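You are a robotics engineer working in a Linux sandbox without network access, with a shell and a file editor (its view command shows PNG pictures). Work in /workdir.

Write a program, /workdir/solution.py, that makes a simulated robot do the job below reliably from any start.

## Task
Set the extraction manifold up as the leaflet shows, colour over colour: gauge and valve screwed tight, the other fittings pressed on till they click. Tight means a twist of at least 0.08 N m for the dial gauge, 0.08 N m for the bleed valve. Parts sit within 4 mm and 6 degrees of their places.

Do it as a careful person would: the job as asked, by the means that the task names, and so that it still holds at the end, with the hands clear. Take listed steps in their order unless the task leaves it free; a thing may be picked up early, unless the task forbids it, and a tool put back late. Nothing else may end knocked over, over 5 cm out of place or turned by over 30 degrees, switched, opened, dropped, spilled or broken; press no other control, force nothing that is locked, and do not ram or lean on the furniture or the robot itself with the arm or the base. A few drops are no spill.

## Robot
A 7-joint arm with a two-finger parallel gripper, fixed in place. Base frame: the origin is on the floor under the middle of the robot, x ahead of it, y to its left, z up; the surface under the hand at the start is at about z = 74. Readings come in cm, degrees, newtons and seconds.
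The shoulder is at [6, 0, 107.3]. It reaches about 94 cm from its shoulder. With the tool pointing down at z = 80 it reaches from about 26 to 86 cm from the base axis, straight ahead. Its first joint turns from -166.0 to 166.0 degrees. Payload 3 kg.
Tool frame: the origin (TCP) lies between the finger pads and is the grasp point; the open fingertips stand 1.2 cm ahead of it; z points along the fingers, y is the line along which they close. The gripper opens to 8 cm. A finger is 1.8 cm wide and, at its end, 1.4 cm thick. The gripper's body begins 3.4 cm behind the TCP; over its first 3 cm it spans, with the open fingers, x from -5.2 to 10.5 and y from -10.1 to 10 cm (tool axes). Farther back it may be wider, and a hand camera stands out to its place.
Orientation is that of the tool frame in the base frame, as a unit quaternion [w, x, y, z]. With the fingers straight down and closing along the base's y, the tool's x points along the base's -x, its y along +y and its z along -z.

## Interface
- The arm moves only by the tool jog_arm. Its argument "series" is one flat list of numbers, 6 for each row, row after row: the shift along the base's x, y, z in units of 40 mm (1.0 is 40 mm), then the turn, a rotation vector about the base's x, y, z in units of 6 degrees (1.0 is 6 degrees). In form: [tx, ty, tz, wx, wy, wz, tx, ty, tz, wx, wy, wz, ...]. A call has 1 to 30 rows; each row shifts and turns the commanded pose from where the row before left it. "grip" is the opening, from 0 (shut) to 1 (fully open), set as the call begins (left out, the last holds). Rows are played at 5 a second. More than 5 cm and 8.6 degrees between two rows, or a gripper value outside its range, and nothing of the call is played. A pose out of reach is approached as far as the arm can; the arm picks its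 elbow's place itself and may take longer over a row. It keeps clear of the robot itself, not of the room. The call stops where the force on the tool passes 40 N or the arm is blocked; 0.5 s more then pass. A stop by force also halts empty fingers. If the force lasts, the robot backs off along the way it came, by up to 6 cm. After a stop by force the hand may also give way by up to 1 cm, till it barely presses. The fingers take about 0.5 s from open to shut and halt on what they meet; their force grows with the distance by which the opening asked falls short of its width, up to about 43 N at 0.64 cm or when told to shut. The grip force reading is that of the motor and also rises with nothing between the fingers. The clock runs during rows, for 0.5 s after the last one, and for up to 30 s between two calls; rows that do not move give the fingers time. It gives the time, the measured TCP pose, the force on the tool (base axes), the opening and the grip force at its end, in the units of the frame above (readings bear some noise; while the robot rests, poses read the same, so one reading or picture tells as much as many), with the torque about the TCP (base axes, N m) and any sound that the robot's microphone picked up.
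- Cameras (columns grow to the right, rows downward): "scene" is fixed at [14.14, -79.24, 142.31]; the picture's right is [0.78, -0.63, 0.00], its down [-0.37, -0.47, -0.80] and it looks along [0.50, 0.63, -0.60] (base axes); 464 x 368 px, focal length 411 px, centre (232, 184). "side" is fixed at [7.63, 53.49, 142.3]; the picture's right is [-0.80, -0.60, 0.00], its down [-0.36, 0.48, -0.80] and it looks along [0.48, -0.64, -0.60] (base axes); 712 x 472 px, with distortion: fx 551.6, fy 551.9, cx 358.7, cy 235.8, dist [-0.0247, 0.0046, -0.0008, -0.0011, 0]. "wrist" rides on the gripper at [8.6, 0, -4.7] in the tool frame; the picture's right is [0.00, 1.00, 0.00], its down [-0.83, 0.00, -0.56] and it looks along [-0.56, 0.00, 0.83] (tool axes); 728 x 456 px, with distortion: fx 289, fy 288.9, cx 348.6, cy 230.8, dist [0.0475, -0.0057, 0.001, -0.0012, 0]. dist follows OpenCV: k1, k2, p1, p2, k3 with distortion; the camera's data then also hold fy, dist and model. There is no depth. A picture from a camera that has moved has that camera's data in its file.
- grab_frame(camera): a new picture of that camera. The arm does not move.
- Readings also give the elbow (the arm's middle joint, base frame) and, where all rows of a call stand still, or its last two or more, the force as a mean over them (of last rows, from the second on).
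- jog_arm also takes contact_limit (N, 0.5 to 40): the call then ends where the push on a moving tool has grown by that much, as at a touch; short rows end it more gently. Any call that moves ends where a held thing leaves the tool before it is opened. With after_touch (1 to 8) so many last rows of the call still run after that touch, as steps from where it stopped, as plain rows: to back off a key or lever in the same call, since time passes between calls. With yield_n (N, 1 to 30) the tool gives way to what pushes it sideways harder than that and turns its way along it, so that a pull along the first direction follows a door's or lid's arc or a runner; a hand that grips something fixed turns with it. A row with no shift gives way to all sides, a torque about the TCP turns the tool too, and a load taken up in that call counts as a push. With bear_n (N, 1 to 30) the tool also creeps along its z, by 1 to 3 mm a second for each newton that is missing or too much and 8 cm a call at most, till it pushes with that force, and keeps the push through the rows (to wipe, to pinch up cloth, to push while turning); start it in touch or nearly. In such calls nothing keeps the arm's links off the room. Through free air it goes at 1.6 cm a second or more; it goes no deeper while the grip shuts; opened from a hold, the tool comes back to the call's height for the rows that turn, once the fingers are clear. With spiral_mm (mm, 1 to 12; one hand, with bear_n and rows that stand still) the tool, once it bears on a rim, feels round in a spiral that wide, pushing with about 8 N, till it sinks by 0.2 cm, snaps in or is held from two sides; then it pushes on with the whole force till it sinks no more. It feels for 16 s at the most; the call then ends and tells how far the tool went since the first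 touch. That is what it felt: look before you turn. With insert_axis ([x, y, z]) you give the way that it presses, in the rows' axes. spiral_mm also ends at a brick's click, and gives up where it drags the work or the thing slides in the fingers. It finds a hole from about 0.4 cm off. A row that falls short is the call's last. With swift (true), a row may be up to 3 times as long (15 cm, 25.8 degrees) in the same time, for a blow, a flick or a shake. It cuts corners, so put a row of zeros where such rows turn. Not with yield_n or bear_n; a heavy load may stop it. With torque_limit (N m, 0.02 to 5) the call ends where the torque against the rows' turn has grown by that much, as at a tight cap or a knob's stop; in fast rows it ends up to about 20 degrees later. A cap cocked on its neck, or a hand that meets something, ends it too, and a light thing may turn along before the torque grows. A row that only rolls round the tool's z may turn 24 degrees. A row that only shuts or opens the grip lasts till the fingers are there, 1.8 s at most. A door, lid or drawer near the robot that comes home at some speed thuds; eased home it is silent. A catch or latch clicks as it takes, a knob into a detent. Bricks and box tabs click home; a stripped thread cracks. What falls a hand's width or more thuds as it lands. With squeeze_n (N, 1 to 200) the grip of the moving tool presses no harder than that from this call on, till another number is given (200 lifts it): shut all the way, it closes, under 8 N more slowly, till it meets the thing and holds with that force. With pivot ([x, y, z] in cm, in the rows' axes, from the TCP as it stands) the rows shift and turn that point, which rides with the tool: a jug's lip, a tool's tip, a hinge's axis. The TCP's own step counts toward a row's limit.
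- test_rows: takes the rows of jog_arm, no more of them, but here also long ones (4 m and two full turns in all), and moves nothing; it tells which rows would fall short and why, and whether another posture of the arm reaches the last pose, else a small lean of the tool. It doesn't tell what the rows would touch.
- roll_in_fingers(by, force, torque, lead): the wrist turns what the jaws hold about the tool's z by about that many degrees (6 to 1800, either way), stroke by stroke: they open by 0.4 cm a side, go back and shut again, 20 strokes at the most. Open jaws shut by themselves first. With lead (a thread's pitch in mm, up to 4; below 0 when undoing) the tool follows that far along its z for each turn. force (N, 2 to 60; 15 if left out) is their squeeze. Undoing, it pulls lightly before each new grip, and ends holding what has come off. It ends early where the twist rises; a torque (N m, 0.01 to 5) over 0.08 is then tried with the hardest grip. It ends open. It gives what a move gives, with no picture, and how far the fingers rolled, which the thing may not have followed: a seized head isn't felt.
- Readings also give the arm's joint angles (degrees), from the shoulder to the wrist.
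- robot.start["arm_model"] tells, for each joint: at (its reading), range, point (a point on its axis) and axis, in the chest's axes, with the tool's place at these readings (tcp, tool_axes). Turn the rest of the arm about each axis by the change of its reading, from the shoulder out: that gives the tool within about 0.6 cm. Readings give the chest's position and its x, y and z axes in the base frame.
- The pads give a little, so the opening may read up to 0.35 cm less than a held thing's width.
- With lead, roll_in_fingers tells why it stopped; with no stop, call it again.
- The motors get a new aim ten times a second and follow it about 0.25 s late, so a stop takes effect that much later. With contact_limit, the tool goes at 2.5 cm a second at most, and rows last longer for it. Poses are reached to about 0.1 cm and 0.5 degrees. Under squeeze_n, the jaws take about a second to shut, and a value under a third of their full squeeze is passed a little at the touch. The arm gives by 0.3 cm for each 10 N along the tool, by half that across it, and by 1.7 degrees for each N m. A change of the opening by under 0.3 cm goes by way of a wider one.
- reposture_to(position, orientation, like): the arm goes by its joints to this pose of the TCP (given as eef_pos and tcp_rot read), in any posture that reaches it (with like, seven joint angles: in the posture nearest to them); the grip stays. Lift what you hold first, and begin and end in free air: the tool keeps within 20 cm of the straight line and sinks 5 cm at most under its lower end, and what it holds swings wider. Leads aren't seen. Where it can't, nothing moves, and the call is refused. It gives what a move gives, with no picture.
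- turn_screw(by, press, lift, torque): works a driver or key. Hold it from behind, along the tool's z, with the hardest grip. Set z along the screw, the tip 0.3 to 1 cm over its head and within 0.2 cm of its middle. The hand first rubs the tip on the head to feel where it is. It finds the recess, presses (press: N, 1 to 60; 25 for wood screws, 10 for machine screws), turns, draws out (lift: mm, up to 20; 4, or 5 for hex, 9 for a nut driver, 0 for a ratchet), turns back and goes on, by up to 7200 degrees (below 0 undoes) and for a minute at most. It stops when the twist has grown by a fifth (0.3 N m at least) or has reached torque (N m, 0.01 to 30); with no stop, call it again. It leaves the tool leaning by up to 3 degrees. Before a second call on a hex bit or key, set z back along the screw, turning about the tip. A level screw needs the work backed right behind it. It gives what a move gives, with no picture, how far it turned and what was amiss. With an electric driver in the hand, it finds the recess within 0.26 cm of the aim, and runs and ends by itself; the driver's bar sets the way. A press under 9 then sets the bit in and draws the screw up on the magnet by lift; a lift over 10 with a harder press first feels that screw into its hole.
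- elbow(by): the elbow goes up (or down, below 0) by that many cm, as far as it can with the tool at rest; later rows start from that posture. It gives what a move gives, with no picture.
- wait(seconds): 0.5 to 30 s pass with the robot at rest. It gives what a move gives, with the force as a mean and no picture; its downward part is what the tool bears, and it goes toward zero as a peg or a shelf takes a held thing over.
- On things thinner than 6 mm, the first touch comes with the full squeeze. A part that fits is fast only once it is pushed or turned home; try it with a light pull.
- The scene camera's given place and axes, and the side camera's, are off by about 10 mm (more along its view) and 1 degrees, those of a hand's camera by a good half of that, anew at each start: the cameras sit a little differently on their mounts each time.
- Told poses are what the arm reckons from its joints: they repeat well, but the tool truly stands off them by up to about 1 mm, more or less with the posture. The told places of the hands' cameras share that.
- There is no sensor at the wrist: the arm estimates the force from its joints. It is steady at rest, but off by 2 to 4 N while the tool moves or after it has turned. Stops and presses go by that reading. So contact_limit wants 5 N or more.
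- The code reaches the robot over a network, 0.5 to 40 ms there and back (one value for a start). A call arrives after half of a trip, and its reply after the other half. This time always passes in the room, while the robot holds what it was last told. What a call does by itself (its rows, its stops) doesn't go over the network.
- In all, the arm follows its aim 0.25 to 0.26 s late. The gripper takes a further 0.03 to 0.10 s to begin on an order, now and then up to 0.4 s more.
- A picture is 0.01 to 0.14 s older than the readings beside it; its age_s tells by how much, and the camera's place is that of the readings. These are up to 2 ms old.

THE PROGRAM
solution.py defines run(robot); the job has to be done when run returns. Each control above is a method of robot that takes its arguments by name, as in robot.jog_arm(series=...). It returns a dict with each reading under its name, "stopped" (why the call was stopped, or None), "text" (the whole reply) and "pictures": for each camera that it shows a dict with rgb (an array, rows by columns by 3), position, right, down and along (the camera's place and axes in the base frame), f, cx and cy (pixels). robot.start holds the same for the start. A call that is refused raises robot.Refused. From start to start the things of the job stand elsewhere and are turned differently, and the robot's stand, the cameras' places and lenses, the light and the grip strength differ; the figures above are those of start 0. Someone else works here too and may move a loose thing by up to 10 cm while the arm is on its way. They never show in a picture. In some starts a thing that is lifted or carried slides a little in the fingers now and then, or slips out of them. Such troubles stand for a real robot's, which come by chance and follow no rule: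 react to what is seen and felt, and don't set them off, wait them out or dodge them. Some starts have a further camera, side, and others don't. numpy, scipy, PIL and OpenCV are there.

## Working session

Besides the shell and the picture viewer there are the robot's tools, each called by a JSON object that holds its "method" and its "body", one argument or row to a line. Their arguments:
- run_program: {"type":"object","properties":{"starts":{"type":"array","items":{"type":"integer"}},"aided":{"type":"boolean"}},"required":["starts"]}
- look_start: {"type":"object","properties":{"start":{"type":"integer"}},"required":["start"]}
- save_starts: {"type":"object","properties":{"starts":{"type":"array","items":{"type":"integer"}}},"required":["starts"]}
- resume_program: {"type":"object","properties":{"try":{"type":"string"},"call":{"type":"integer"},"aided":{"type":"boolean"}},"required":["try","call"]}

Start 0 reads:
time: 0.0
eef_pos: [40.97, -0.84, 106.62]
tcp_rot: [0.0, -0.001, 1.0, 0.0]
contact_force: [0.0, 0.0, 0.0]
moment: [0.0, 0.0, 0.0]
grip_width: 8.01
grasp_force: 0.1
joint angles: [-0.6, -35.6, -0.8, 153.2, -0.5, 62.4, -1.0]
elbow: [-5.71, -0.01, 137.8]
chest position: [-0.01, 0.01, 107.32]
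chest axes: [[1.0, 0.0004, 0.0], [-0.0004, 1.0, 0.0], [0.0, 0.0, 1.0]]
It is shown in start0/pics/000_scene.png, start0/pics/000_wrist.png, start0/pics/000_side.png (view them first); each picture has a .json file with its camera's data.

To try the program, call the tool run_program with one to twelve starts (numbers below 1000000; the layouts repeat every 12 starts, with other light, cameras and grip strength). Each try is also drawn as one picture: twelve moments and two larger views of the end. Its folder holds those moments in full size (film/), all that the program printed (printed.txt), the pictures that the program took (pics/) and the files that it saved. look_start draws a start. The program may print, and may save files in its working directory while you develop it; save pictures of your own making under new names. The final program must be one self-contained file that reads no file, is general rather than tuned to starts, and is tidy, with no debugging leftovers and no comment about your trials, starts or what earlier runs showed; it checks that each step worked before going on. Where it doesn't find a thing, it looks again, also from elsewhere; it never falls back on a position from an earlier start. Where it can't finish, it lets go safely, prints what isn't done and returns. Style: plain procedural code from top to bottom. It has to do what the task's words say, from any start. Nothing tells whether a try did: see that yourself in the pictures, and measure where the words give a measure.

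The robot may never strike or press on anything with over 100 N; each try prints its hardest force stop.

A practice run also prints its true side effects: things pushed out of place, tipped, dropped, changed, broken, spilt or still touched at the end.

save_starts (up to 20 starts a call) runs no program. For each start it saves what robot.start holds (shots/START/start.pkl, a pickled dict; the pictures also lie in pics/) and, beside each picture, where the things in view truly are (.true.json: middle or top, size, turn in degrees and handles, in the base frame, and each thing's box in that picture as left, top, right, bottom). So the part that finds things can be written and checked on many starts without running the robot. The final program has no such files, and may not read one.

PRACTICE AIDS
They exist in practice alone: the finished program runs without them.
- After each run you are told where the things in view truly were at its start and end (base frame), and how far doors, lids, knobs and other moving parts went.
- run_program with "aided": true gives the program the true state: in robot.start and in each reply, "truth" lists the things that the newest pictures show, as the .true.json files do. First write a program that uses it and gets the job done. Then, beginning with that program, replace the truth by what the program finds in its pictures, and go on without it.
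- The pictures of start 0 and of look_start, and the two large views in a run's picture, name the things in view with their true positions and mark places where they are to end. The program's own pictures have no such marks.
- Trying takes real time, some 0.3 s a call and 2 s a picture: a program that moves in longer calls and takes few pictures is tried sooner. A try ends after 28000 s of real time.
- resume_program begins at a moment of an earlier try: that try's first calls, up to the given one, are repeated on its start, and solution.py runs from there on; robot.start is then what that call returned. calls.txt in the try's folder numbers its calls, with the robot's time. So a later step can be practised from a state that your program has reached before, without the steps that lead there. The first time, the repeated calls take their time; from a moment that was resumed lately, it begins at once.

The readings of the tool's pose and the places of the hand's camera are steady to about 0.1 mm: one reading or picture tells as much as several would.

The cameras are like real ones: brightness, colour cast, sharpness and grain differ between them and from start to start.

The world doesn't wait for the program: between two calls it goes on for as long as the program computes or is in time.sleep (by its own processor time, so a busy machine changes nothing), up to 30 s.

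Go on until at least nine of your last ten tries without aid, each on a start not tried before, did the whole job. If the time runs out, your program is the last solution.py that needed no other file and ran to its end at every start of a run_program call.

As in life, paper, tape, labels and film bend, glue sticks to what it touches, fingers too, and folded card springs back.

```bash
cd /workdir; ls -laR . | head -50; cat start0/pics/*.json; nproc; free -g; python3 -c "import cv2, scipy, numpy; print(cv2.__version__, scipy.__version__, numpy.__version__)"
```

```text
.:
total 16
drwxr-xr-x  4 agent agent 4096 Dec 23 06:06 .
drwxr-xr-x 22 root  root  4096 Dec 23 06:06 ..
drwxr-xr-x  2 agent agent 4096 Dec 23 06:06 pics
drwxr-xr-x  3 agent agent 4096 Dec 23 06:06 start0

./pics:
total 8
drwxr-xr-x 2 agent agent 4096 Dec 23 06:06 .
drwxr-xr-x 4 agent agent 4096 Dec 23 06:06 ..

./start0:
total 12
drwxr-xr-x 3 agent agent 4096 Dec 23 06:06 .
drwxr-xr-x 4 agent agent 4096 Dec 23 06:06 ..
drwxr-xr-x 2 agent agent 4096 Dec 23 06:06 pics

./start0/pics:
total 1228
drwxr-xr-x 2 agent agent   4096 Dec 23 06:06 .
drwxr-xr-x 3 agent agent   4096 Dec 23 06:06 ..
-rw-r--r-- 1 agent agent    195 Jan  1  1970 000_scene.json
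-rw-r--r-- 1 agent agent 317409 Jan  1  1970 000_scene.png
-rw-r--r-- 1 agent agent    275 Jan  1  1970 000_side.json
-rw-r--r-- 1 agent agent 531225 Jan  1  1970 000_side.png
-rw-r--r-- 1 agent agent    271 Jan  1  1970 000_wrist.json
-rw-r--r-- 1 agent agent 384653 Jan  1  1970 000_wrist.png
{"position": [14.14, -79.24, 142.31], "right": [0.7801, -0.6256, 0.0], "down": [-0.3741, -0.4665, -0.8015], "along": [0.5014, 0.6253, -0.598], "f": 411.0, "cx": 232.0, "cy": 184.0, "age_s": 0.07}{"position": [7.63, 53.49, 142.3], "right": [-0.7991, -0.6012, 0.0], "down": [-0.3629, 0.4823, -0.7973], "along": [0.4793, -0.6371, -0.6036], "f": 551.6, "cx": 358.7, "cy": 235.8, "fy": 551.9, "dist": [-0.0247, 0.0046, -0.0008, -0.0011, 0], "model": "radial", "age_s": 0.076}{"position": [32.4, -0.82, 111.3], "right": [-0.0006, 1.0, -0.0012], "down": [0.8259, 0.0012, 0.5638], "along": [0.5638, -0.0006, -0.8259], "f": 289.0, "cx": 348.6, "cy": 230.8, "fy": 288.9, "dist": [0.0475, -0.0057, 0.001, -0.0012, 0], "model": "radial", "age_s": 0.039}2
               total        used        free      shared  buff/cache   available
Mem:               3           0           3           0           0           3
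Swap:              0           0           0
4.12.0 1.16.1 2.3.5
```

View /workdir/start0/pics/000_scene.png

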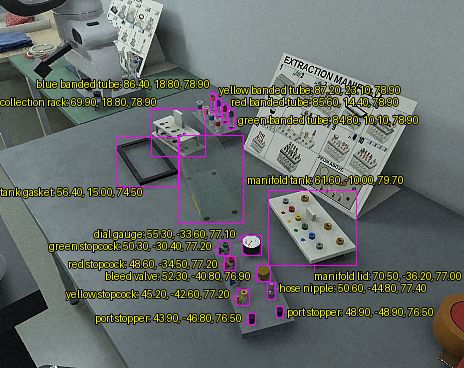

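View /workdir/start0/pics/000_wrist.png

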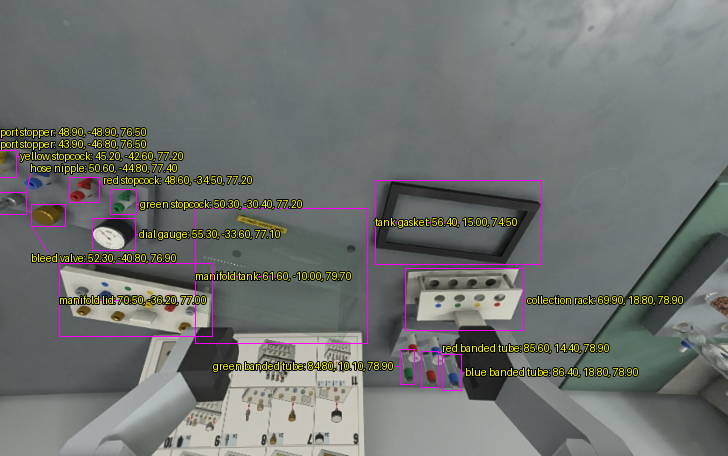

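View /workdir/start0/pics/000_side.png

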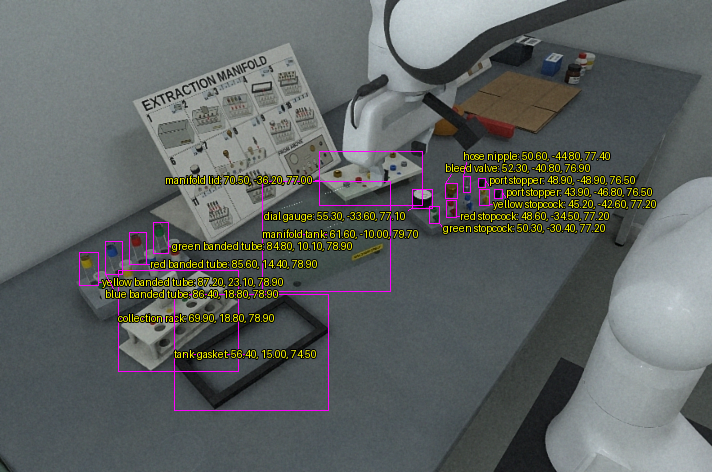

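{"method": "save_starts", "body": {
  "starts": [0,1,2,3,4,5,6,7,8,9,10,11]
}}

```text
shots/0: start.pkl, pics/000_scene.true.json, pics/000_wrist.true.json, pics/000_side.true.json
shots/1: start.pkl, pics/000_scene.true.json, pics/000_wrist.true.json, pics/000_side.true.json
shots/2: start.pkl, pics/000_scene.true.json, pics/000_wrist.true.json, pics/000_side.true.json
shots/3: start.pkl, pics/000_scene.true.json, pics/000_wrist.true.json, pics/000_side.true.json
shots/4: start.pkl, pics/000_scene.true.json, pics/000_wrist.true.json, pics/000_side.true.json
shots/5: start.pkl, pics/000_scene.true.json, pics/000_wrist.true.json, pics/000_side.true.json
shots/6: start.pkl, pics/000_scene.true.json, pics/000_wrist.true.json, pics/000_side.true.json
shots/7: start.pkl, pics/000_scene.true.json, pics/000_wrist.true.json, pics/000_side.true.json
shots/8: start.pkl, pics/000_scene.true.json, pics/000_wrist.true.json, pics/000_side.true.json
shots/9: start.pkl, pics/000_scene.true.json, pics/000_wrist.true.json, pics/000_side.true.json
shots/10: start.pkl, pics/000_scene.true.json, pics/000_wrist.true.json, pics/000_side.true.json
shots/11: start.pkl, pics/000_scene.true.json, pics/000_wrist.true.json, pics/000_side.true.json
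```

{"method": "look_start", "body": {
  "start": 1
}}

```text
time: 0.0
eef_pos: [35.51, -19.64, 106.01]
tcp_rot: [0.001, 0.001, 1.0, 0.0]
contact_force: [0.0, 0.0, 0.0]
moment: [0.0, 0.0, 0.0]
grip_width: 8.0
grasp_force: 0.0
joint angles: [-30.0, -34.3, -3.5, 153.2, -2.3, 61.0, -31.7]
elbow: [-3.8, 5.11, 138.01]
chest position: [0.01, 0.01, 107.28]
chest axes: [[1.0, 0.0004, 0.0], [-0.0004, 1.0, 0.0], [0.0, 0.0, 1.0]]
pictures: runs/002_start1/pics/000_scene.png, runs/002_start1/pics/000_wrist.png, runs/002_start1/pics/000_side.png
```

```bash
cd /workdir; ls -R shots/0 runs; cat shots/0/pics/000_scene.true.json; echo; cat shots/0/pics/000_wrist.true.json; python3 -c "
import pickle
d=pickle.load(open('shots/0/start.pkl','rb'))
for k,v in d.items():
    if k=='pictures':
        for c,p in v.items(): print(c,{a:(b if a!='rgb' else b.shape) for a,b in p.items()})
    else: print(k,v)
"
```

```text
runs:
002_start1

runs/002_start1:
pics

runs/002_start1/pics:
000_scene.json
000_scene.png
000_side.json
000_side.png
000_wrist.json
000_wrist.png

shots/0:
pics
start.pkl

shots/0/pics:
000_scene.json
000_scene.png
000_scene.true.json
000_side.json
000_side.png
000_side.true.json
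000_wrist.json
000_wrist.png
000_wrist.true.json
{"time_s": 0.0, "things": [{"name": "manifold tank", "centre": [61.6, -10.0, 79.7], "size": [21.0, 10.5, 11.5], "yaw": -110.0, "tilt": 0, "foot_top_z": [74.0, 85.5], "box": [179, 135, 243, 223]}, {"name": "collection rack", "centre": [69.9, 18.8, 78.9], "size": [18.7, 8.2, 9.8], "yaw": -88.0, "tilt": 0, "foot_top_z": [74.0, 83.8], "box": [151, 109, 205, 156]}, {"name": "tank gasket", "centre": [56.4, 15.0, 74.5], "size": [21.8, 11.3, 1.1], "yaw": -99.0, "tilt": 0, "foot_top_z": [74.0, 75.1], "box": [116, 137, 178, 186]}, {"name": "manifold lid", "centre": [70.5, -36.2, 77.0], "size": [21.4, 10.9, 6.0], "yaw": -108.0, "tilt": 0, "foot_top_z": [74.0, 80.0], "box": [268, 190, 356, 265]}, {"name": "red banded tube", "centre": [85.6, 14.4, 78.9], "size": [1.6, 1.6, 8.6], "yaw": -101.0, "tilt": 0, "foot_top_z": [74.6, 83.2], "box": [222, 103, 227, 123]}, {"name": "yellow banded tube", "centre": [87.2, 23.1, 78.9], "size": [1.6, 1.6, 8.6], "yaw": -101.0, "tilt": 0, "foot_top_z": [74.6, 83.2], "box": [210, 93, 215, 112]}, {"name": "green banded tube", "centre": [84.8, 10.1, 78.9], "size": [1.6, 1.6, 8.6], "yaw": -101.0, "tilt": 0, "foot_top_z": [74.6, 83.2], "box": [228, 109, 234, 129]}, {"name": "blue banded tube", "centre": [86.4, 18.8, 78.9], "size": [1.6, 1.6, 8.6], "yaw": -101.0, "tilt": 0, "foot_top_z": [74.6, 83.2], "box": [216, 98, 221, 117]}, {"name": "dial gauge", "centre": [55.3, -33.6, 77.1], "size": [4.1, 4.1, 3.8], "yaw": -113.0, "tilt": 0, "foot_top_z": [75.2, 79.0], "box": [242, 235, 261, 255]}, {"name": "bleed valve", "centre": [52.3, -40.8, 76.9], "size": [2.4, 2.4, 3.4], "yaw": -113.0, "tilt": 0, "foot_top_z": [75.2, 78.6], "box": [257, 265, 270, 281]}, {"name": "hose nipple", "centre": [50.6, -44.8, 77.4], "size":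 [1.5, 1.5, 4.4], "yaw": -113.0, "tilt": 0, "foot_top_z": [75.3, 79.6], "box": [267, 282, 275, 299]}, {"name": "port stopper", "centre": [43.9, -46.8, 76.5], "size": [1.2, 1.2, 2.4], "yaw": -113.0, "tilt": 0, "foot_top_z": [75.3, 77.7], "box": [248, 313, 255, 324]}, {"name": "port stopper", "centre": [48.9, -48.9, 76.5], "size": [1.2, 1.2, 2.4], "yaw": -113.0, "tilt": 0, "foot_top_z": [75.3, 77.7], "box": [276, 306, 283, 317]}, {"name": "red stopcock", "centre": [48.6, -34.5, 77.2], "size": [1.2, 2.4, 3.8], "yaw": -113.0, "tilt": 0, "foot_top_z": [75.3, 79.1], "box": [224, 256, 235, 270]}, {"name": "yellow stopcock", "centre": [45.2, -42.6, 77.2], "size": [1.2, 2.4, 3.8], "yaw": -113.0, "tilt": 0, "foot_top_z": [75.3, 79.1], "box": [236, 289, 249, 305]}, {"name": "green stopcock", "centre": [50.3, -30.4, 77.2], "size": [1.2, 2.4, 3.8], "yaw": -113.0, "tilt": 0, "foot_top_z": [75.3, 79.1], "box": [218, 241, 230, 255]}]}
{"time_s": 0.0, "things": [{"name": "manifold tank", "centre": [61.6, -10.0, 79.7], "size": [21.0, 10.5, 11.5], "yaw": -110.0, "tilt": 0, "foot_top_z": [74.0, 85.5], "box": [195, 208, 367, 343]}, {"name": "collection rack", "centre": [69.9, 18.8, 78.9], "size": [18.7, 8.2, 9.8], "yaw": -88.0, "tilt": 0, "foot_top_z": [74.0, 83.8], "box": [405, 268, 523, 330]}, {"name": "tank gasket", "centre": [56.4, 15.0, 74.5], "size": [21.8, 11.3, 1.1], "yaw": -99.0, "tilt": 0, "foot_top_z": [74.0, 75.1], "box": [375, 180, 541, 264]}, {"name": "manifold lid", "centre": [70.5, -36.2, 77.0], "size": [21.4, 10.9, 6.0], "yaw": -108.0, "tilt": 0, "foot_top_z": [74.0, 80.0], "box": [59, 263, 212, 336]}, {"name": "red banded tube", "centre": [85.6, 14.4, 78.9], "size": [1.6, 1.6, 8.6], "yaw": -101.0, "tilt": 0, "foot_top_z": [74.6, 83.2], "box": [421, 351, 438, 387]}, {"name":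 "yellow banded tube", "centre": [87.2, 23.1, 78.9], "size": [1.6, 1.6, 8.6], "yaw": -101.0, "tilt": 0, "foot_top_z": [74.6, 83.2]}, {"name": "green banded tube", "centre": [84.8, 10.1, 78.9], "size": [1.6, 1.6, 8.6], "yaw": -101.0, "tilt": 0, "foot_top_z": [74.6, 83.2], "box": [400, 349, 414, 384]}, {"name": "blue banded tube", "centre": [86.4, 18.8, 78.9], "size": [1.6, 1.6, 8.6], "yaw": -101.0, "tilt": 0, "foot_top_z": [74.6, 83.2], "box": [442, 354, 461, 390]}, {"name": "dial gauge", "centre": [55.3, -33.6, 77.1], "size": [4.1, 4.1, 3.8], "yaw": -113.0, "tilt": 0, "foot_top_z": [75.2, 79.0], "box": [92, 218, 135, 250]}, {"name": "bleed valve", "centre": [52.3, -40.8, 76.9], "size": [2.4, 2.4, 3.4], "yaw": -113.0, "tilt": 0, "foot_top_z": [75.2, 78.6], "box": [31, 204, 65, 226]}, {"name": "hose nipple", "centre": [50.6, -44.8, 77.4], "size": [1.5, 1.5, 4.4], "yaw": -113.0, "tilt": 0, "foot_top_z": [75.3, 79.6], "box": [-13, 192, 26, 214]}, {"name": "port stopper", "centre": [43.9, -46.8, 76.5], "size": [1.2, 1.2, 2.4], "yaw": -113.0, "tilt": 0, "foot_top_z": [75.3, 77.7], "box": [-41, 143, -30, 156]}, {"name": "port stopper", "centre": [48.9, -48.9, 76.5], "size": [1.2, 1.2, 2.4], "yaw": -113.0, "tilt": 0, "foot_top_z": [75.3, 77.7], "box": [-40, 181, -18, 196]}, {"name": "red stopcock", "centre": [48.6, -34.5, 77.2], "size": [1.2, 2.4, 3.8], "yaw": -113.0, "tilt": 0, "foot_top_z": [75.3, 79.1], "box": [69, 177, 99, 202]}, {"name": "yellow stopcock", "centre": [45.2, -42.6, 77.2], "size": [1.2, 2.4, 3.8], "yaw": -113.0, "tilt": 0, "foot_top_z": [75.3, 79.1], "box": [-24, 150, 16, 177]}, {"name": "green stopcock", "centre": [50.3, -30.4, 77.2], "size": [1.2, 2.4, 3.8], "yaw": -113.0, "tilt": 0, "foot_top_z": [75.3, 79.1], "box": [110, 189, 136, 214]}]}stopped None
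text time: 0.0
eef_pos: [40.97, -0.84, 106.62]
tcp_rot: [0.0, -0.001, 1.0, 0.0]
contact_force: [0.0, 0.0, 0.0]
moment: [0.0, 0.0, 0.0]
grip_width: 8.01
grasp_force: 0.1
joint angles: [-0.6, -35.6, -0.8, 153.2, -0.5, 62.4, -1.0]
elbow: [-5.71, -0.01, 137.8]
chest position: [-0.01, 0.01, 107.32]
chest axes: [[1.0, 0.0004, 0.0], [-0.0004, 1.0, 0.0], [0.0, 0.0, 1.0]]
time 0.0
eef_pos [40.97, -0.84, 106.62]
tcp_rot [0.0, -0.001, 1.0, 0.0]
contact_force [0.0, 0.0, 0.0]
moment [0.0, 0.0, 0.0]
grip_width 8.01
grasp_force 0.1
joint angles [-0.6, -35.6, -0.8, 153.2, -0.5, 62.4, -1.0]
elbow [-5.71, -0.01, 137.8]
chest position [-0.01, 0.01, 107.32]
chest axes [[1.0, 0.0004, 0.0], [-0.0004, 1.0, 0.0], [0.0, 0.0, 1.0]]
scene {'position': array([ 14.14, -79.24, 142.31]), 'right': array([ 0.7801, -0.6256,  0.    ]), 'down': array([-0.3741, -0.4665, -0.8015]), 'along': array([ 0.5014,  0.6253, -0.598 ]), 'f': 411.0, 'cx': 232.0, 'cy': 184.0, 'age_s': 0.07, 'rgb': (368, 464, 3)}
wrist {'position': array([ 32.4 ,  -0.82, 111.3 ]), 'right': array([-6.0e-04,  1.0e+00, -1.2e-03]), 'down': array([0.8259, 0.0012, 0.5638]), 'along': array([ 5.638e-01, -6.000e-04, -8.259e-01]), 'f': 289.0, 'cx': 348.6, 'cy': 230.8, 'fy': 288.9, 'dist': array([ 0.0475, -0.0057,  0.001 , -0.0012,  0.    ]), 'model': 'radial', 'age_s': 0.039, 'rgb': (456, 728, 3)}
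side {'position': array([  7.63,  53.49, 142.3 ]), 'right': array([-0.7991, -0.6012,  0.    ]), 'down': array([-0.3629,  0.4823, -0.7973]), 'along': array([ 0.4793, -0.6371, -0.6036]), 'f': 551.6, 'cx': 358.7, 'cy': 235.8, 'fy': 551.9, 'dist': array([-0.0247,  0.0046, -0.0008, -0.0011,  0.    ]), 'model': 'radial', 'age_s': 0.076, 'rgb': (472, 712, 3)}
arm_model {'at': [-0.57, -35.59, -0.76, 153.2, -0.53, 62.35, -0.99], 'range': [[-164.0, 164.0], [-99.0, 99.0], [-164.0, 164.0], [6.0, 174.0], [-164.0, 164.0], [-33.0, 179.0], [-209.0, 119.0]], 'point': [[6.0, 0.0, 0.0], [6.0, 0.0, 0.0], [-12.39, 0.18, 25.7], [-5.68, 0.01, 30.5], [32.16, -0.7, 20.01], [32.16, -0.7, 20.01], [40.96, -0.85, 9.32]], 'axis': [[0.0, 0.0, 1.0], [0.0099, 1.0, 0.0], [-0.582, 0.0058, 0.8132], [0.0208, 0.9998, 0.0078], [0.886, -0.0148, -0.4635], [0.0165, 0.9999, -0.0004], [0.0006, -0.0004, -1.0]], 'slides': [False, False, False, False, False, False, False], 'tcp': [40.97, -0.85, -0.68], 'tool_axes': [[-1.0, -0.0007, -0.0006], [-0.0007, 1.0, -0.0004], [0.0006, -0.0004, -1.0]]}
```

View /workdir/shots/0/pics/000_wrist.png

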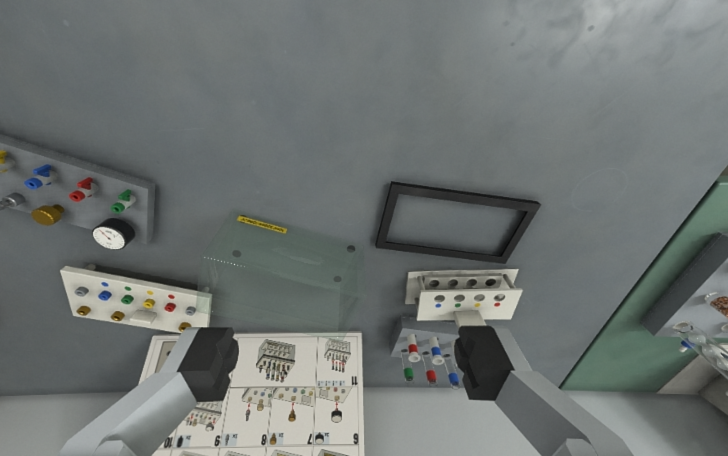

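View /workdir/shots/0/pics/000_side.png

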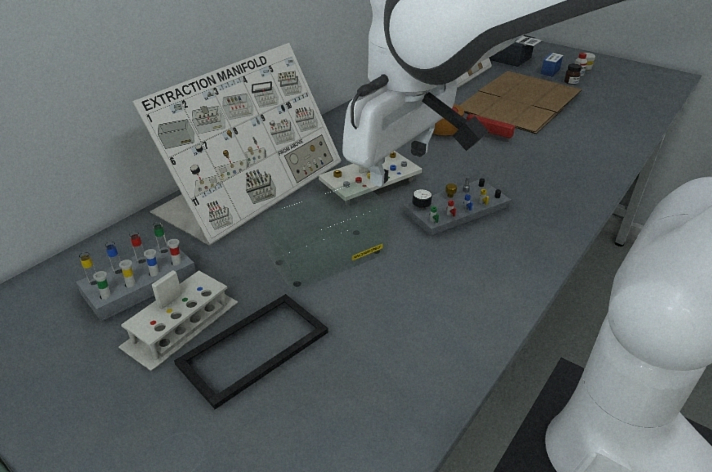

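```bash
cd /workdir; mkdir -p v; python3 -c "
import cv2, numpy as np, json
for cam in ['wrist','side','scene']:
  for g in range(3):
    ims=[]
    for s in range(4*g,4*g+4):
        im=cv2.imread(f'shots/{s}/pics/000_{cam}.png')
        print(s,cam,im.shape)
        c=np.zeros((500,800,3),np.uint8); h,w=im.shape[:2]; 
        k=min(800/w,500/h); im=cv2.resize(im,None,fx=k,fy=k); h,w=im.shape[:2]
        c[:h,:w]=im[:500,:800]; cv2.putText(c,str(s),(10,30),0,1,(0,255,255),2); ims.append(c)
    cv2.imwrite(f'v/{cam}{g}.png',np.vstack([np.hstack(ims[:2]),np.hstack(ims[2:])]))
for s in range(12):
    T={}
    for cam in ['wrist','side','scene']:
        for t in json.load(open(f'shots/{s}/pics/000_{cam}.true.json'))['things']:
            T[(t['name'],tuple(t['centre']))]=t
    print('---',s)
    for k,t in T.items(): print(t['name'],t['centre'],t['size'],t['yaw'],t['foot_top_z'])
"
```

```text
0 wrist (456, 728, 3)
1 wrist (456, 728, 3)
2 wrist (456, 728, 3)
3 wrist (456, 728, 3)
4 wrist (456, 728, 3)
5 wrist (456, 728, 3)
6 wrist (456, 728, 3)
7 wrist (456, 728, 3)
8 wrist (456, 728, 3)
9 wrist (456, 728, 3)
10 wrist (456, 728, 3)
11 wrist (456, 728, 3)
0 side (472, 712, 3)
1 side (472, 712, 3)
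2 side (472, 712, 3)
3 side (472, 712, 3)
4 side (472, 712, 3)
5 side (472, 712, 3)
6 side (472, 712, 3)
7 side (472, 712, 3)
8 side (472, 712, 3)
9 side (472, 712, 3)
10 side (472, 712, 3)
11 side (472, 712, 3)
0 scene (368, 464, 3)
1 scene (368, 464, 3)
2 scene (368, 464, 3)
3 scene (368, 464, 3)
4 scene (368, 464, 3)
5 scene (368, 464, 3)
6 scene (368, 464, 3)
7 scene (368, 464, 3)
8 scene (368, 464, 3)
9 scene (368, 464, 3)
10 scene (368, 464, 3)
11 scene (368, 464, 3)
--- 0
manifold tank [61.6, -10.0, 79.7] [21.0, 10.5, 11.5] -110.0 [74.0, 85.5]
collection rack [69.9, 18.8, 78.9] [18.7, 8.2, 9.8] -88.0 [74.0, 83.8]
tank gasket [56.4, 15.0, 74.5] [21.8, 11.3, 1.1] -99.0 [74.0, 75.1]
manifold lid [70.5, -36.2, 77.0] [21.4, 10.9, 6.0] -108.0 [74.0, 80.0]
red banded tube [85.6, 14.4, 78.9] [1.6, 1.6, 8.6] -101.0 [74.6, 83.2]
yellow banded tube [87.2, 23.1, 78.9] [1.6, 1.6, 8.6] -101.0 [74.6, 83.2]
green banded tube [84.8, 10.1, 78.9] [1.6, 1.6, 8.6] -101.0 [74.6, 83.2]
blue banded tube [86.4, 18.8, 78.9] [1.6, 1.6, 8.6] -101.0 [74.6, 83.2]
dial gauge [55.3, -33.6, 77.1] [4.1, 4.1, 3.8] -113.0 [75.2, 79.0]
bleed valve [52.3, -40.8, 76.9] [2.4, 2.4, 3.4] -113.0 [75.2, 78.6]
hose nipple [50.6, -44.8, 77.4] [1.5, 1.5, 4.4] -113.0 [75.3, 79.6]
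port stopper [43.9, -46.8, 76.5] [1.2, 1.2, 2.4] -113.0 [75.3, 77.7]
port stopper [48.9, -48.9, 76.5] [1.2, 1.2, 2.4] -113.0 [75.3, 77.7]
red stopcock [48.6, -34.5, 77.2] [1.2, 2.4, 3.8] -113.0 [75.3, 79.1]
yellow stopcock [45.2, -42.6, 77.2] [1.2, 2.4, 3.8] -113.0 [75.3, 79.1]
green stopcock [50.3, -30.4, 77.2] [1.2, 2.4, 3.8] -113.0 [75.3, 79.1]
--- 1
manifold tank [54.4, -11.4, 79.7] [21.0, 10.5, 11.5] -95.0 [74.0, 85.5]
collection rack [69.3, 13.5, 78.9] [18.7, 8.2, 9.8] -90.0 [74.0, 83.8]
tank gasket [47.6, 17.5, 74.5] [21.8, 11.3, 1.1] -102.0 [74.0, 75.1]
manifold lid [69.1, -39.1, 77.0] [21.4, 10.9, 6.0] -96.0 [74.0, 80.0]
red banded tube [85.1, 14.2, 78.9] [1.6, 1.6, 8.6] -95.0 [74.6, 83.2]
yellow banded tube [85.9, 23.0, 78.9] [1.6, 1.6, 8.6] -95.0 [74.6, 83.2]
green banded tube [84.7, 9.8, 78.9] [1.6, 1.6, 8.6] -95.0 [74.6, 83.2]
blue banded tube [85.5, 18.6, 78.9] [1.6, 1.6, 8.6] -95.0 [74.6, 83.2]
dial gauge [58.0, -30.1, 77.1] [4.1, 4.1, 3.8] -101.0 [75.2, 79.0]
bleed valve [56.5, -37.8, 76.9] [2.4, 2.4, 3.4] -101.0 [75.2, 78.6]
hose nipple [55.7, -42.1, 77.4] [1.5, 1.5, 4.4] -101.0 [75.3, 79.6]
port stopper [49.5, -45.4, 76.5] [1.2, 1.2, 2.4] -101.0 [75.3, 77.7]
port stopper [54.8, -46.4, 76.5] [1.2, 1.2, 2.4] -101.0 [75.3, 77.7]
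red stopcock [51.6, -32.4, 77.2] [1.2, 2.4, 3.8] -101.0 [75.3, 79.1]
yellow stopcock [49.9, -41.0, 77.2] [1.2, 2.4, 3.8] -101.0 [75.3, 79.1]
green stopcock [52.4, -28.1, 77.2] [1.2, 2.4, 3.8] -101.0 [75.3, 79.1]
--- 2
manifold tank [59.5, -10.9, 79.7] [21.0, 10.5, 11.5] -74.0 [74.0, 85.5]
collection rack [69.2, 14.8, 78.9] [18.7, 8.2, 9.8] -90.0 [74.0, 83.8]
tank gasket [55.1, 19.0, 74.5] [21.8, 11.3, 1.1] -102.0 [74.0, 75.1]
manifold lid [70.8, -39.0, 77.0] [21.4, 10.9, 6.0] -94.0 [74.0, 80.0]
red banded tube [83.9, 11.1, 78.9] [1.6, 1.6, 8.6] -84.0 [74.6, 83.2]
yellow banded tube [83.0, 19.9, 78.9] [1.6, 1.6, 8.6] -84.0 [74.6, 83.2]
green banded tube [84.3, 6.7, 78.9] [1.6, 1.6, 8.6] -84.0 [74.6, 83.2]
blue banded tube [83.4, 15.5, 78.9] [1.6, 1.6, 8.6] -84.0 [74.6, 83.2]
dial gauge [49.2, -28.7, 77.1] [4.1, 4.1, 3.8] -71.0 [75.2, 79.0]
bleed valve [51.7, -36.1, 76.9] [2.4, 2.4, 3.4] -71.0 [75.2, 78.6]
hose nipple [53.1, -40.3, 77.4] [1.5, 1.5, 4.4] -71.0 [75.3, 79.6]
port stopper [49.4, -46.2, 76.5] [1.2, 1.2, 2.4] -71.0 [75.3, 77.7]
port stopper [54.5, -44.4, 76.5] [1.2, 1.2, 2.4] -71.0 [75.3, 77.7]
red stopcock [44.8, -33.8, 77.2] [1.2, 2.4, 3.8] -71.0 [75.3, 79.1]
yellow stopcock [47.6, -42.1, 77.2] [1.2, 2.4, 3.8] -71.0 [75.3, 79.1]
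green stopcock [43.4, -29.6, 77.2] [1.2, 2.4, 3.8] -71.0 [75.3, 79.1]
--- 3
manifold tank [59.6, -10.2, 79.7] [21.0, 10.5, 11.5] -94.0 [74.0, 85.5]
collection rack [68.4, 15.3, 78.9] [18.7, 8.2, 9.8] -88.0 [74.0, 83.8]
tank gasket [43.1, 10.4, 74.5] [21.8, 11.3, 1.1] -94.0 [74.0, 75.1]
manifold lid [67.9, -38.7, 77.0] [21.4, 10.9, 6.0] -114.0 [74.0, 80.0]
red banded tube [86.0, 16.9, 78.9] [1.6, 1.6, 8.6] -71.0 [74.6, 83.2]
yellow banded tube [83.0, 25.1, 78.9] [1.6, 1.6, 8.6] -71.0 [74.6, 83.2]
green banded tube [87.5, 12.7, 78.9] [1.6, 1.6, 8.6] -71.0 [74.6, 83.2]
blue banded tube [84.5, 21.0, 78.9] [1.6, 1.6, 8.6] -71.0 [74.6, 83.2]
dial gauge [52.6, -28.2, 77.1] [4.1, 4.1, 3.8] -102.0 [75.2, 79.0]
bleed valve [50.9, -35.8, 76.9] [2.4, 2.4, 3.4] -102.0 [75.2, 78.6]
hose nipple [50.0, -40.1, 77.4] [1.5, 1.5, 4.4] -102.0 [75.3, 79.6]
port stopper [43.8, -43.3, 76.5] [1.2, 1.2, 2.4] -102.0 [75.3, 77.7]
port stopper [49.1, -44.4, 76.5] [1.2, 1.2, 2.4] -102.0 [75.3, 77.7]
red stopcock [46.2, -30.3, 77.2] [1.2, 2.4, 3.8] -102.0 [75.3, 79.1]
yellow stopcock [44.3, -38.9, 77.2] [1.2, 2.4, 3.8] -102.0 [75.3, 79.1]
green stopcock [47.1, -26.0, 77.2] [1.2, 2.4, 3.8] -102.0 [75.3, 79.1]
--- 4
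manifold tank [56.8, -9.4, 79.7] [21.0, 10.5, 11.5] -70.0 [74.0, 85.5]
collection rack [68.5, 17.8, 78.9] [18.7, 8.2, 9.8] -93.0 [74.0, 83.8]
tank gasket [52.9, 16.8, 74.5] [21.8, 11.3, 1.1] -73.0 [74.0, 75.1]
manifold lid [69.6, -37.5, 77.0] [21.4, 10.9, 6.0] -117.0 [74.0, 80.0]
red banded tube [86.1, 16.2, 78.9] [1.6, 1.6, 8.6] -77.0 [74.6, 83.2]
yellow banded tube [84.1, 24.8, 78.9] [1.6, 1.6, 8.6] -77.0 [74.6, 83.2]
green banded tube [87.1, 11.9, 78.9] [1.6, 1.6, 8.6] -77.0 [74.6, 83.2]
blue banded tube [85.1, 20.5, 78.9] [1.6, 1.6, 8.6] -77.0 [74.6, 83.2]
dial gauge [54.9, -29.9, 77.1] [4.1, 4.1, 3.8] -103.0 [75.2, 79.0]
bleed valve [53.1, -37.5, 76.9] [2.4, 2.4, 3.4] -103.0 [75.2, 78.6]
hose nipple [52.1, -41.8, 77.4] [1.5, 1.5, 4.4] -103.0 [75.3, 79.6]
port stopper [45.8, -44.8, 76.5] [1.2, 1.2, 2.4] -103.0 [75.3, 77.7]
port stopper [51.1, -46.1, 76.5] [1.2, 1.2, 2.4] -103.0 [75.3, 77.7]
red stopcock [48.5, -31.9, 77.2] [1.2, 2.4, 3.8] -103.0 [75.3, 79.1]
yellow stopcock [46.4, -40.5, 77.2] [1.2, 2.4, 3.8] -103.0 [75.3, 79.1]
green stopcock [49.5, -27.6, 77.2] [1.2, 2.4, 3.8] -103.0 [75.3, 79.1]
--- 5
manifold tank [58.1, -11.5, 79.7] [21.0, 10.5, 11.5] -109.0 [74.0, 85.5]
collection rack [69.1, 16.0, 78.9] [18.7, 8.2, 9.8] -100.0 [74.0, 83.8]
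tank gasket [44.4, 15.9, 74.5] [21.8, 11.3, 1.1] -84.0 [74.0, 75.1]
manifold lid [71.4, -38.7, 77.0] [21.4, 10.9, 6.0] -92.0 [74.0, 80.0]
red banded tube [86.0, 13.3, 78.9] [1.6, 1.6, 8.6] -77.0 [74.6, 83.2]
yellow banded tube [84.0, 21.8, 78.9] [1.6, 1.6, 8.6] -77.0 [74.6, 83.2]
green banded tube [87.0, 9.0, 78.9] [1.6, 1.6, 8.6] -77.0 [74.6, 83.2]
blue banded tube [85.0, 17.6, 78.9] [1.6, 1.6, 8.6] -77.0 [74.6, 83.2]
dial gauge [58.3, -31.2, 77.1] [4.1, 4.1, 3.8] -111.0 [75.2, 79.0]
bleed valve [55.5, -38.5, 76.9] [2.4, 2.4, 3.4] -111.0 [75.2, 78.6]
hose nipple [53.9, -42.6, 77.4] [1.5, 1.5, 4.4] -111.0 [75.3, 79.6]
port stopper [47.2, -44.7, 76.5] [1.2, 1.2, 2.4] -111.0 [75.3, 77.7]
port stopper [52.3, -46.7, 76.5] [1.2, 1.2, 2.4] -111.0 [75.3, 77.7]
red stopcock [51.7, -32.3, 77.2] [1.2, 2.4, 3.8] -111.0 [75.3, 79.1]
yellow stopcock [48.5, -40.5, 77.2] [1.2, 2.4, 3.8] -111.0 [75.3, 79.1]
green stopcock [53.3, -28.2, 77.2] [1.2, 2.4, 3.8] -111.0 [75.3, 79.1]
--- 6
manifold tank [56.7, -11.1, 79.7] [21.0, 10.5, 11.5] -62.0 [74.0, 85.5]
collection rack [67.9, 16.4, 78.9] [18.7, 8.2, 9.8] -90.0 [74.0, 83.8]
tank gasket [50.4, 18.9, 74.5] [21.8, 11.3, 1.1] -90.0 [74.0, 75.1]
manifold lid [74.3, -34.6, 77.0] [21.4, 10.9, 6.0] -89.0 [74.0, 80.0]
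red banded tube [85.3, 16.8, 78.9] [1.6, 1.6, 8.6] -80.0 [74.6, 83.2]
yellow banded tube [83.7, 25.4, 78.9] [1.6, 1.6, 8.6] -80.0 [74.6, 83.2]
green banded tube [86.0, 12.4, 78.9] [1.6, 1.6, 8.6] -80.0 [74.6, 83.2]
blue banded tube [84.5, 21.1, 78.9] [1.6, 1.6, 8.6] -80.0 [74.6, 83.2]
dial gauge [59.4, -32.6, 77.1] [4.1, 4.1, 3.8] -89.0 [75.2, 79.0]
bleed valve [59.5, -40.4, 76.9] [2.4, 2.4, 3.4] -89.0 [75.2, 78.6]
hose nipple [59.6, -44.8, 77.4] [1.5, 1.5, 4.4] -89.0 [75.3, 79.6]
port stopper [54.3, -49.3, 76.5] [1.2, 1.2, 2.4] -89.0 [75.3, 77.7]
port stopper [59.7, -49.2, 76.5] [1.2, 1.2, 2.4] -89.0 [75.3, 77.7]
red stopcock [53.6, -36.1, 77.2] [1.2, 2.4, 3.8] -89.0 [75.3, 79.1]
yellow stopcock [53.8, -44.9, 77.2] [1.2, 2.4, 3.8] -89.0 [75.3, 79.1]
green stopcock [53.6, -31.7, 77.2] [1.2, 2.4, 3.8] -89.0 [75.3, 79.1]
--- 7
manifold tank [55.8, -10.0, 79.7] [21.0, 10.5, 11.5] -110.0 [74.0, 85.5]
collection rack [69.5, 16.3, 78.9] [18.7, 8.2, 9.8] -82.0 [74.0, 83.8]
tank gasket [56.7, 14.4, 74.5] [21.8, 11.3, 1.1] -92.0 [74.0, 75.1]
manifold lid [71.9, -28.9, 77.0] [21.4, 10.9, 6.0] -92.0 [74.0, 80.0]
red banded tube [85.0, 15.0, 78.9] [1.6, 1.6, 8.6] -97.0 [74.6, 83.2]
yellow banded tube [86.1, 23.8, 78.9] [1.6, 1.6, 8.6] -97.0 [74.6, 83.2]
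green banded tube [84.5, 10.7, 78.9] [1.6, 1.6, 8.6] -97.0 [74.6, 83.2]
blue banded tube [85.6, 19.4, 78.9] [1.6, 1.6, 8.6] -97.0 [74.6, 83.2]
dial gauge [54.5, -31.8, 77.1] [4.1, 4.1, 3.8] -88.0 [75.2, 79.0]
bleed valve [54.7, -39.6, 76.9] [2.4, 2.4, 3.4] -88.0 [75.2, 78.6]
hose nipple [54.9, -44.0, 77.4] [1.5, 1.5, 4.4] -88.0 [75.3, 79.6]
port stopper [49.6, -48.6, 76.5] [1.2, 1.2, 2.4] -88.0 [75.3, 77.7]
port stopper [55.0, -48.4, 76.5] [1.2, 1.2, 2.4] -88.0 [75.3, 77.7]
red stopcock [48.8, -35.4, 77.2] [1.2, 2.4, 3.8] -88.0 [75.3, 79.1]
yellow stopcock [49.0, -44.2, 77.2] [1.2, 2.4, 3.8] -88.0 [75.3, 79.1]
green stopcock [48.6, -31.0, 77.2] [1.2, 2.4, 3.8] -88.0 [75.3, 79.1]
--- 8
manifold tank [61.6, -9.9, 79.7] [21.0, 10.5, 11.5] -63.0 [74.0, 85.5]
collection rack [68.3, 14.1, 78.9] [18.7, 8.2, 9.8] -86.0 [74.0, 83.8]
tank gasket [55.0, 18.2, 74.5] [21.8, 11.3, 1.1] -85.0 [74.0, 75.1]
manifold lid [64.9, -38.8, 77.0] [21.4, 10.9, 6.0] -92.0 [74.0, 80.0]
red banded tube [86.8, 12.7, 78.9] [1.6, 1.6, 8.6] -78.0 [74.6, 83.2]
yellow banded tube [84.9, 21.3, 78.9] [1.6, 1.6, 8.6] -78.0 [74.6, 83.2]
green banded tube [87.7, 8.4, 78.9] [1.6, 1.6, 8.6] -78.0 [74.6, 83.2]
blue banded tube [85.8, 17.0, 78.9] [1.6, 1.6, 8.6] -78.0 [74.6, 83.2]
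dial gauge [49.4, -27.2, 77.1] [4.1, 4.1, 3.8] -81.0 [75.2, 79.0]
bleed valve [50.5, -34.9, 76.9] [2.4, 2.4, 3.4] -81.0 [75.2, 78.6]
hose nipple [51.2, -39.3, 77.4] [1.5, 1.5, 4.4] -81.0 [75.3, 79.6]
port stopper [46.5, -44.4, 76.5] [1.2, 1.2, 2.4] -81.0 [75.3, 77.7]
port stopper [51.8, -43.6, 76.5] [1.2, 1.2, 2.4] -81.0 [75.3, 77.7]
red stopcock [44.1, -31.4, 77.2] [1.2, 2.4, 3.8] -81.0 [75.3, 79.1]
yellow stopcock [45.4, -40.1, 77.2] [1.2, 2.4, 3.8] -81.0 [75.3, 79.1]
green stopcock [43.5, -27.1, 77.2] [1.2, 2.4, 3.8] -81.0 [75.3, 79.1]
--- 9
manifold tank [55.7, -9.8, 79.7] [21.0, 10.5, 11.5] -94.0 [74.0, 85.5]
collection rack [69.9, 9.8, 78.9] [18.7, 8.2, 9.8] -90.0 [74.0, 83.8]
tank gasket [55.3, 15.7, 74.5] [21.8, 11.3, 1.1] -88.0 [74.0, 75.1]
manifold lid [64.7, -39.4, 77.0] [21.4, 10.9, 6.0] -86.0 [74.0, 80.0]
red banded tube [84.2, 15.5, 78.9] [1.6, 1.6, 8.6] -88.0 [74.6, 83.2]
yellow banded tube [83.8, 24.3, 78.9] [1.6, 1.6, 8.6] -88.0 [74.6, 83.2]
green banded tube [84.3, 11.1, 78.9] [1.6, 1.6, 8.6] -88.0 [74.6, 83.2]
blue banded tube [84.0, 19.9, 78.9] [1.6, 1.6, 8.6] -88.0 [74.6, 83.2]
dial gauge [53.6, -27.8, 77.1] [4.1, 4.1, 3.8] -108.0 [75.2, 79.0]
bleed valve [51.1, -35.2, 76.9] [2.4, 2.4, 3.4] -108.0 [75.2, 78.6]
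hose nipple [49.7, -39.3, 77.4] [1.5, 1.5, 4.4] -108.0 [75.3, 79.6]
port stopper [43.2, -41.8, 76.5] [1.2, 1.2, 2.4] -108.0 [75.3, 77.7]
port stopper [48.4, -43.5, 76.5] [1.2, 1.2, 2.4] -108.0 [75.3, 77.7]
red stopcock [47.0, -29.2, 77.2] [1.2, 2.4, 3.8] -108.0 [75.3, 79.1]
yellow stopcock [44.2, -37.5, 77.2] [1.2, 2.4, 3.8] -108.0 [75.3, 79.1]
green stopcock [48.3, -25.0, 77.2] [1.2, 2.4, 3.8] -108.0 [75.3, 79.1]
--- 10
manifold tank [61.6, -9.6, 79.7] [21.0, 10.5, 11.5] -100.0 [74.0, 85.5]
collection rack [69.9, 13.5, 78.9] [18.7, 8.2, 9.8] -91.0 [74.0, 83.8]
tank gasket [53.8, 15.4, 74.5] [21.8, 11.3, 1.1] -92.0 [74.0, 75.1]
manifold lid [70.2, -35.1, 77.0] [21.4, 10.9, 6.0] -85.0 [74.0, 80.0]
red banded tube [85.3, 12.7, 78.9] [1.6, 1.6, 8.6] -118.0 [74.6, 83.2]
yellow banded tube [89.5, 20.5, 78.9] [1.6, 1.6, 8.6] -118.0 [74.6, 83.2]
green banded tube [83.2, 8.8, 78.9] [1.6, 1.6, 8.6] -118.0 [74.6, 83.2]
blue banded tube [87.4, 16.6, 78.9] [1.6, 1.6, 8.6] -118.0 [74.6, 83.2]
dial gauge [43.5, -16.0, 77.1] [4.1, 4.1, 3.8] -67.0 [75.2, 79.0]
bleed valve [46.5, -23.2, 76.9] [2.4, 2.4, 3.4] -67.0 [75.2, 78.6]
hose nipple [48.2, -27.2, 77.4] [1.5, 1.5, 4.4] -67.0 [75.3, 79.6]
port stopper [44.9, -33.4, 76.5] [1.2, 1.2, 2.4] -67.0 [75.3, 77.7]
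port stopper [49.9, -31.3, 76.5] [1.2, 1.2, 2.4] -67.0 [75.3, 77.7]
red stopcock [39.5, -21.3, 77.2] [1.2, 2.4, 3.8] -67.0 [75.3, 79.1]
yellow stopcock [42.8, -29.5, 77.2] [1.2, 2.4, 3.8] -67.0 [75.3, 79.1]
green stopcock [37.8, -17.3, 77.2] [1.2, 2.4, 3.8] -67.0 [75.3, 79.1]
--- 11
manifold tank [62.4, -9.2, 79.7] [21.0, 10.5, 11.5] -111.0 [74.0, 85.5]
collection rack [71.7, 16.7, 78.9] [18.7, 8.2, 9.8] -94.0 [74.0, 83.8]
tank gasket [57.6, 15.9, 74.5] [21.8, 11.3, 1.1] -86.0 [74.0, 75.1]
manifold lid [62.3, -40.4, 77.0] [21.4, 10.9, 6.0] -98.0 [74.0, 80.0]
red banded tube [87.8, 15.3, 78.9] [1.6, 1.6, 8.6] -80.0 [74.6, 83.2]
yellow banded tube [86.3, 23.9, 78.9] [1.6, 1.6, 8.6] -80.0 [74.6, 83.2]
green banded tube [88.6, 10.9, 78.9] [1.6, 1.6, 8.6] -80.0 [74.6, 83.2]
blue banded tube [87.0, 19.6, 78.9] [1.6, 1.6, 8.6] -80.0 [74.6, 83.2]
dial gauge [48.0, -25.0, 77.1] [4.1, 4.1, 3.8] -97.0 [75.2, 79.0]
bleed valve [47.0, -32.7, 76.9] [2.4, 2.4, 3.4] -97.0 [75.2, 78.6]
hose nipple [46.5, -37.1, 77.4] [1.5, 1.5, 4.4] -97.0 [75.3, 79.6]
port stopper [40.7, -40.9, 76.5] [1.2, 1.2, 2.4] -97.0 [75.3, 77.7]
port stopper [46.0, -41.5, 76.5] [1.2, 1.2, 2.4] -97.0 [75.3, 77.7]
red stopcock [41.8, -27.7, 77.2] [1.2, 2.4, 3.8] -97.0 [75.3, 79.1]
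yellow stopcock [40.7, -36.4, 77.2] [1.2, 2.4, 3.8] -97.0 [75.3, 79.1]
green stopcock [42.3, -23.3, 77.2] [1.2, 2.4, 3.8] -97.0 [75.3, 79.1]
```

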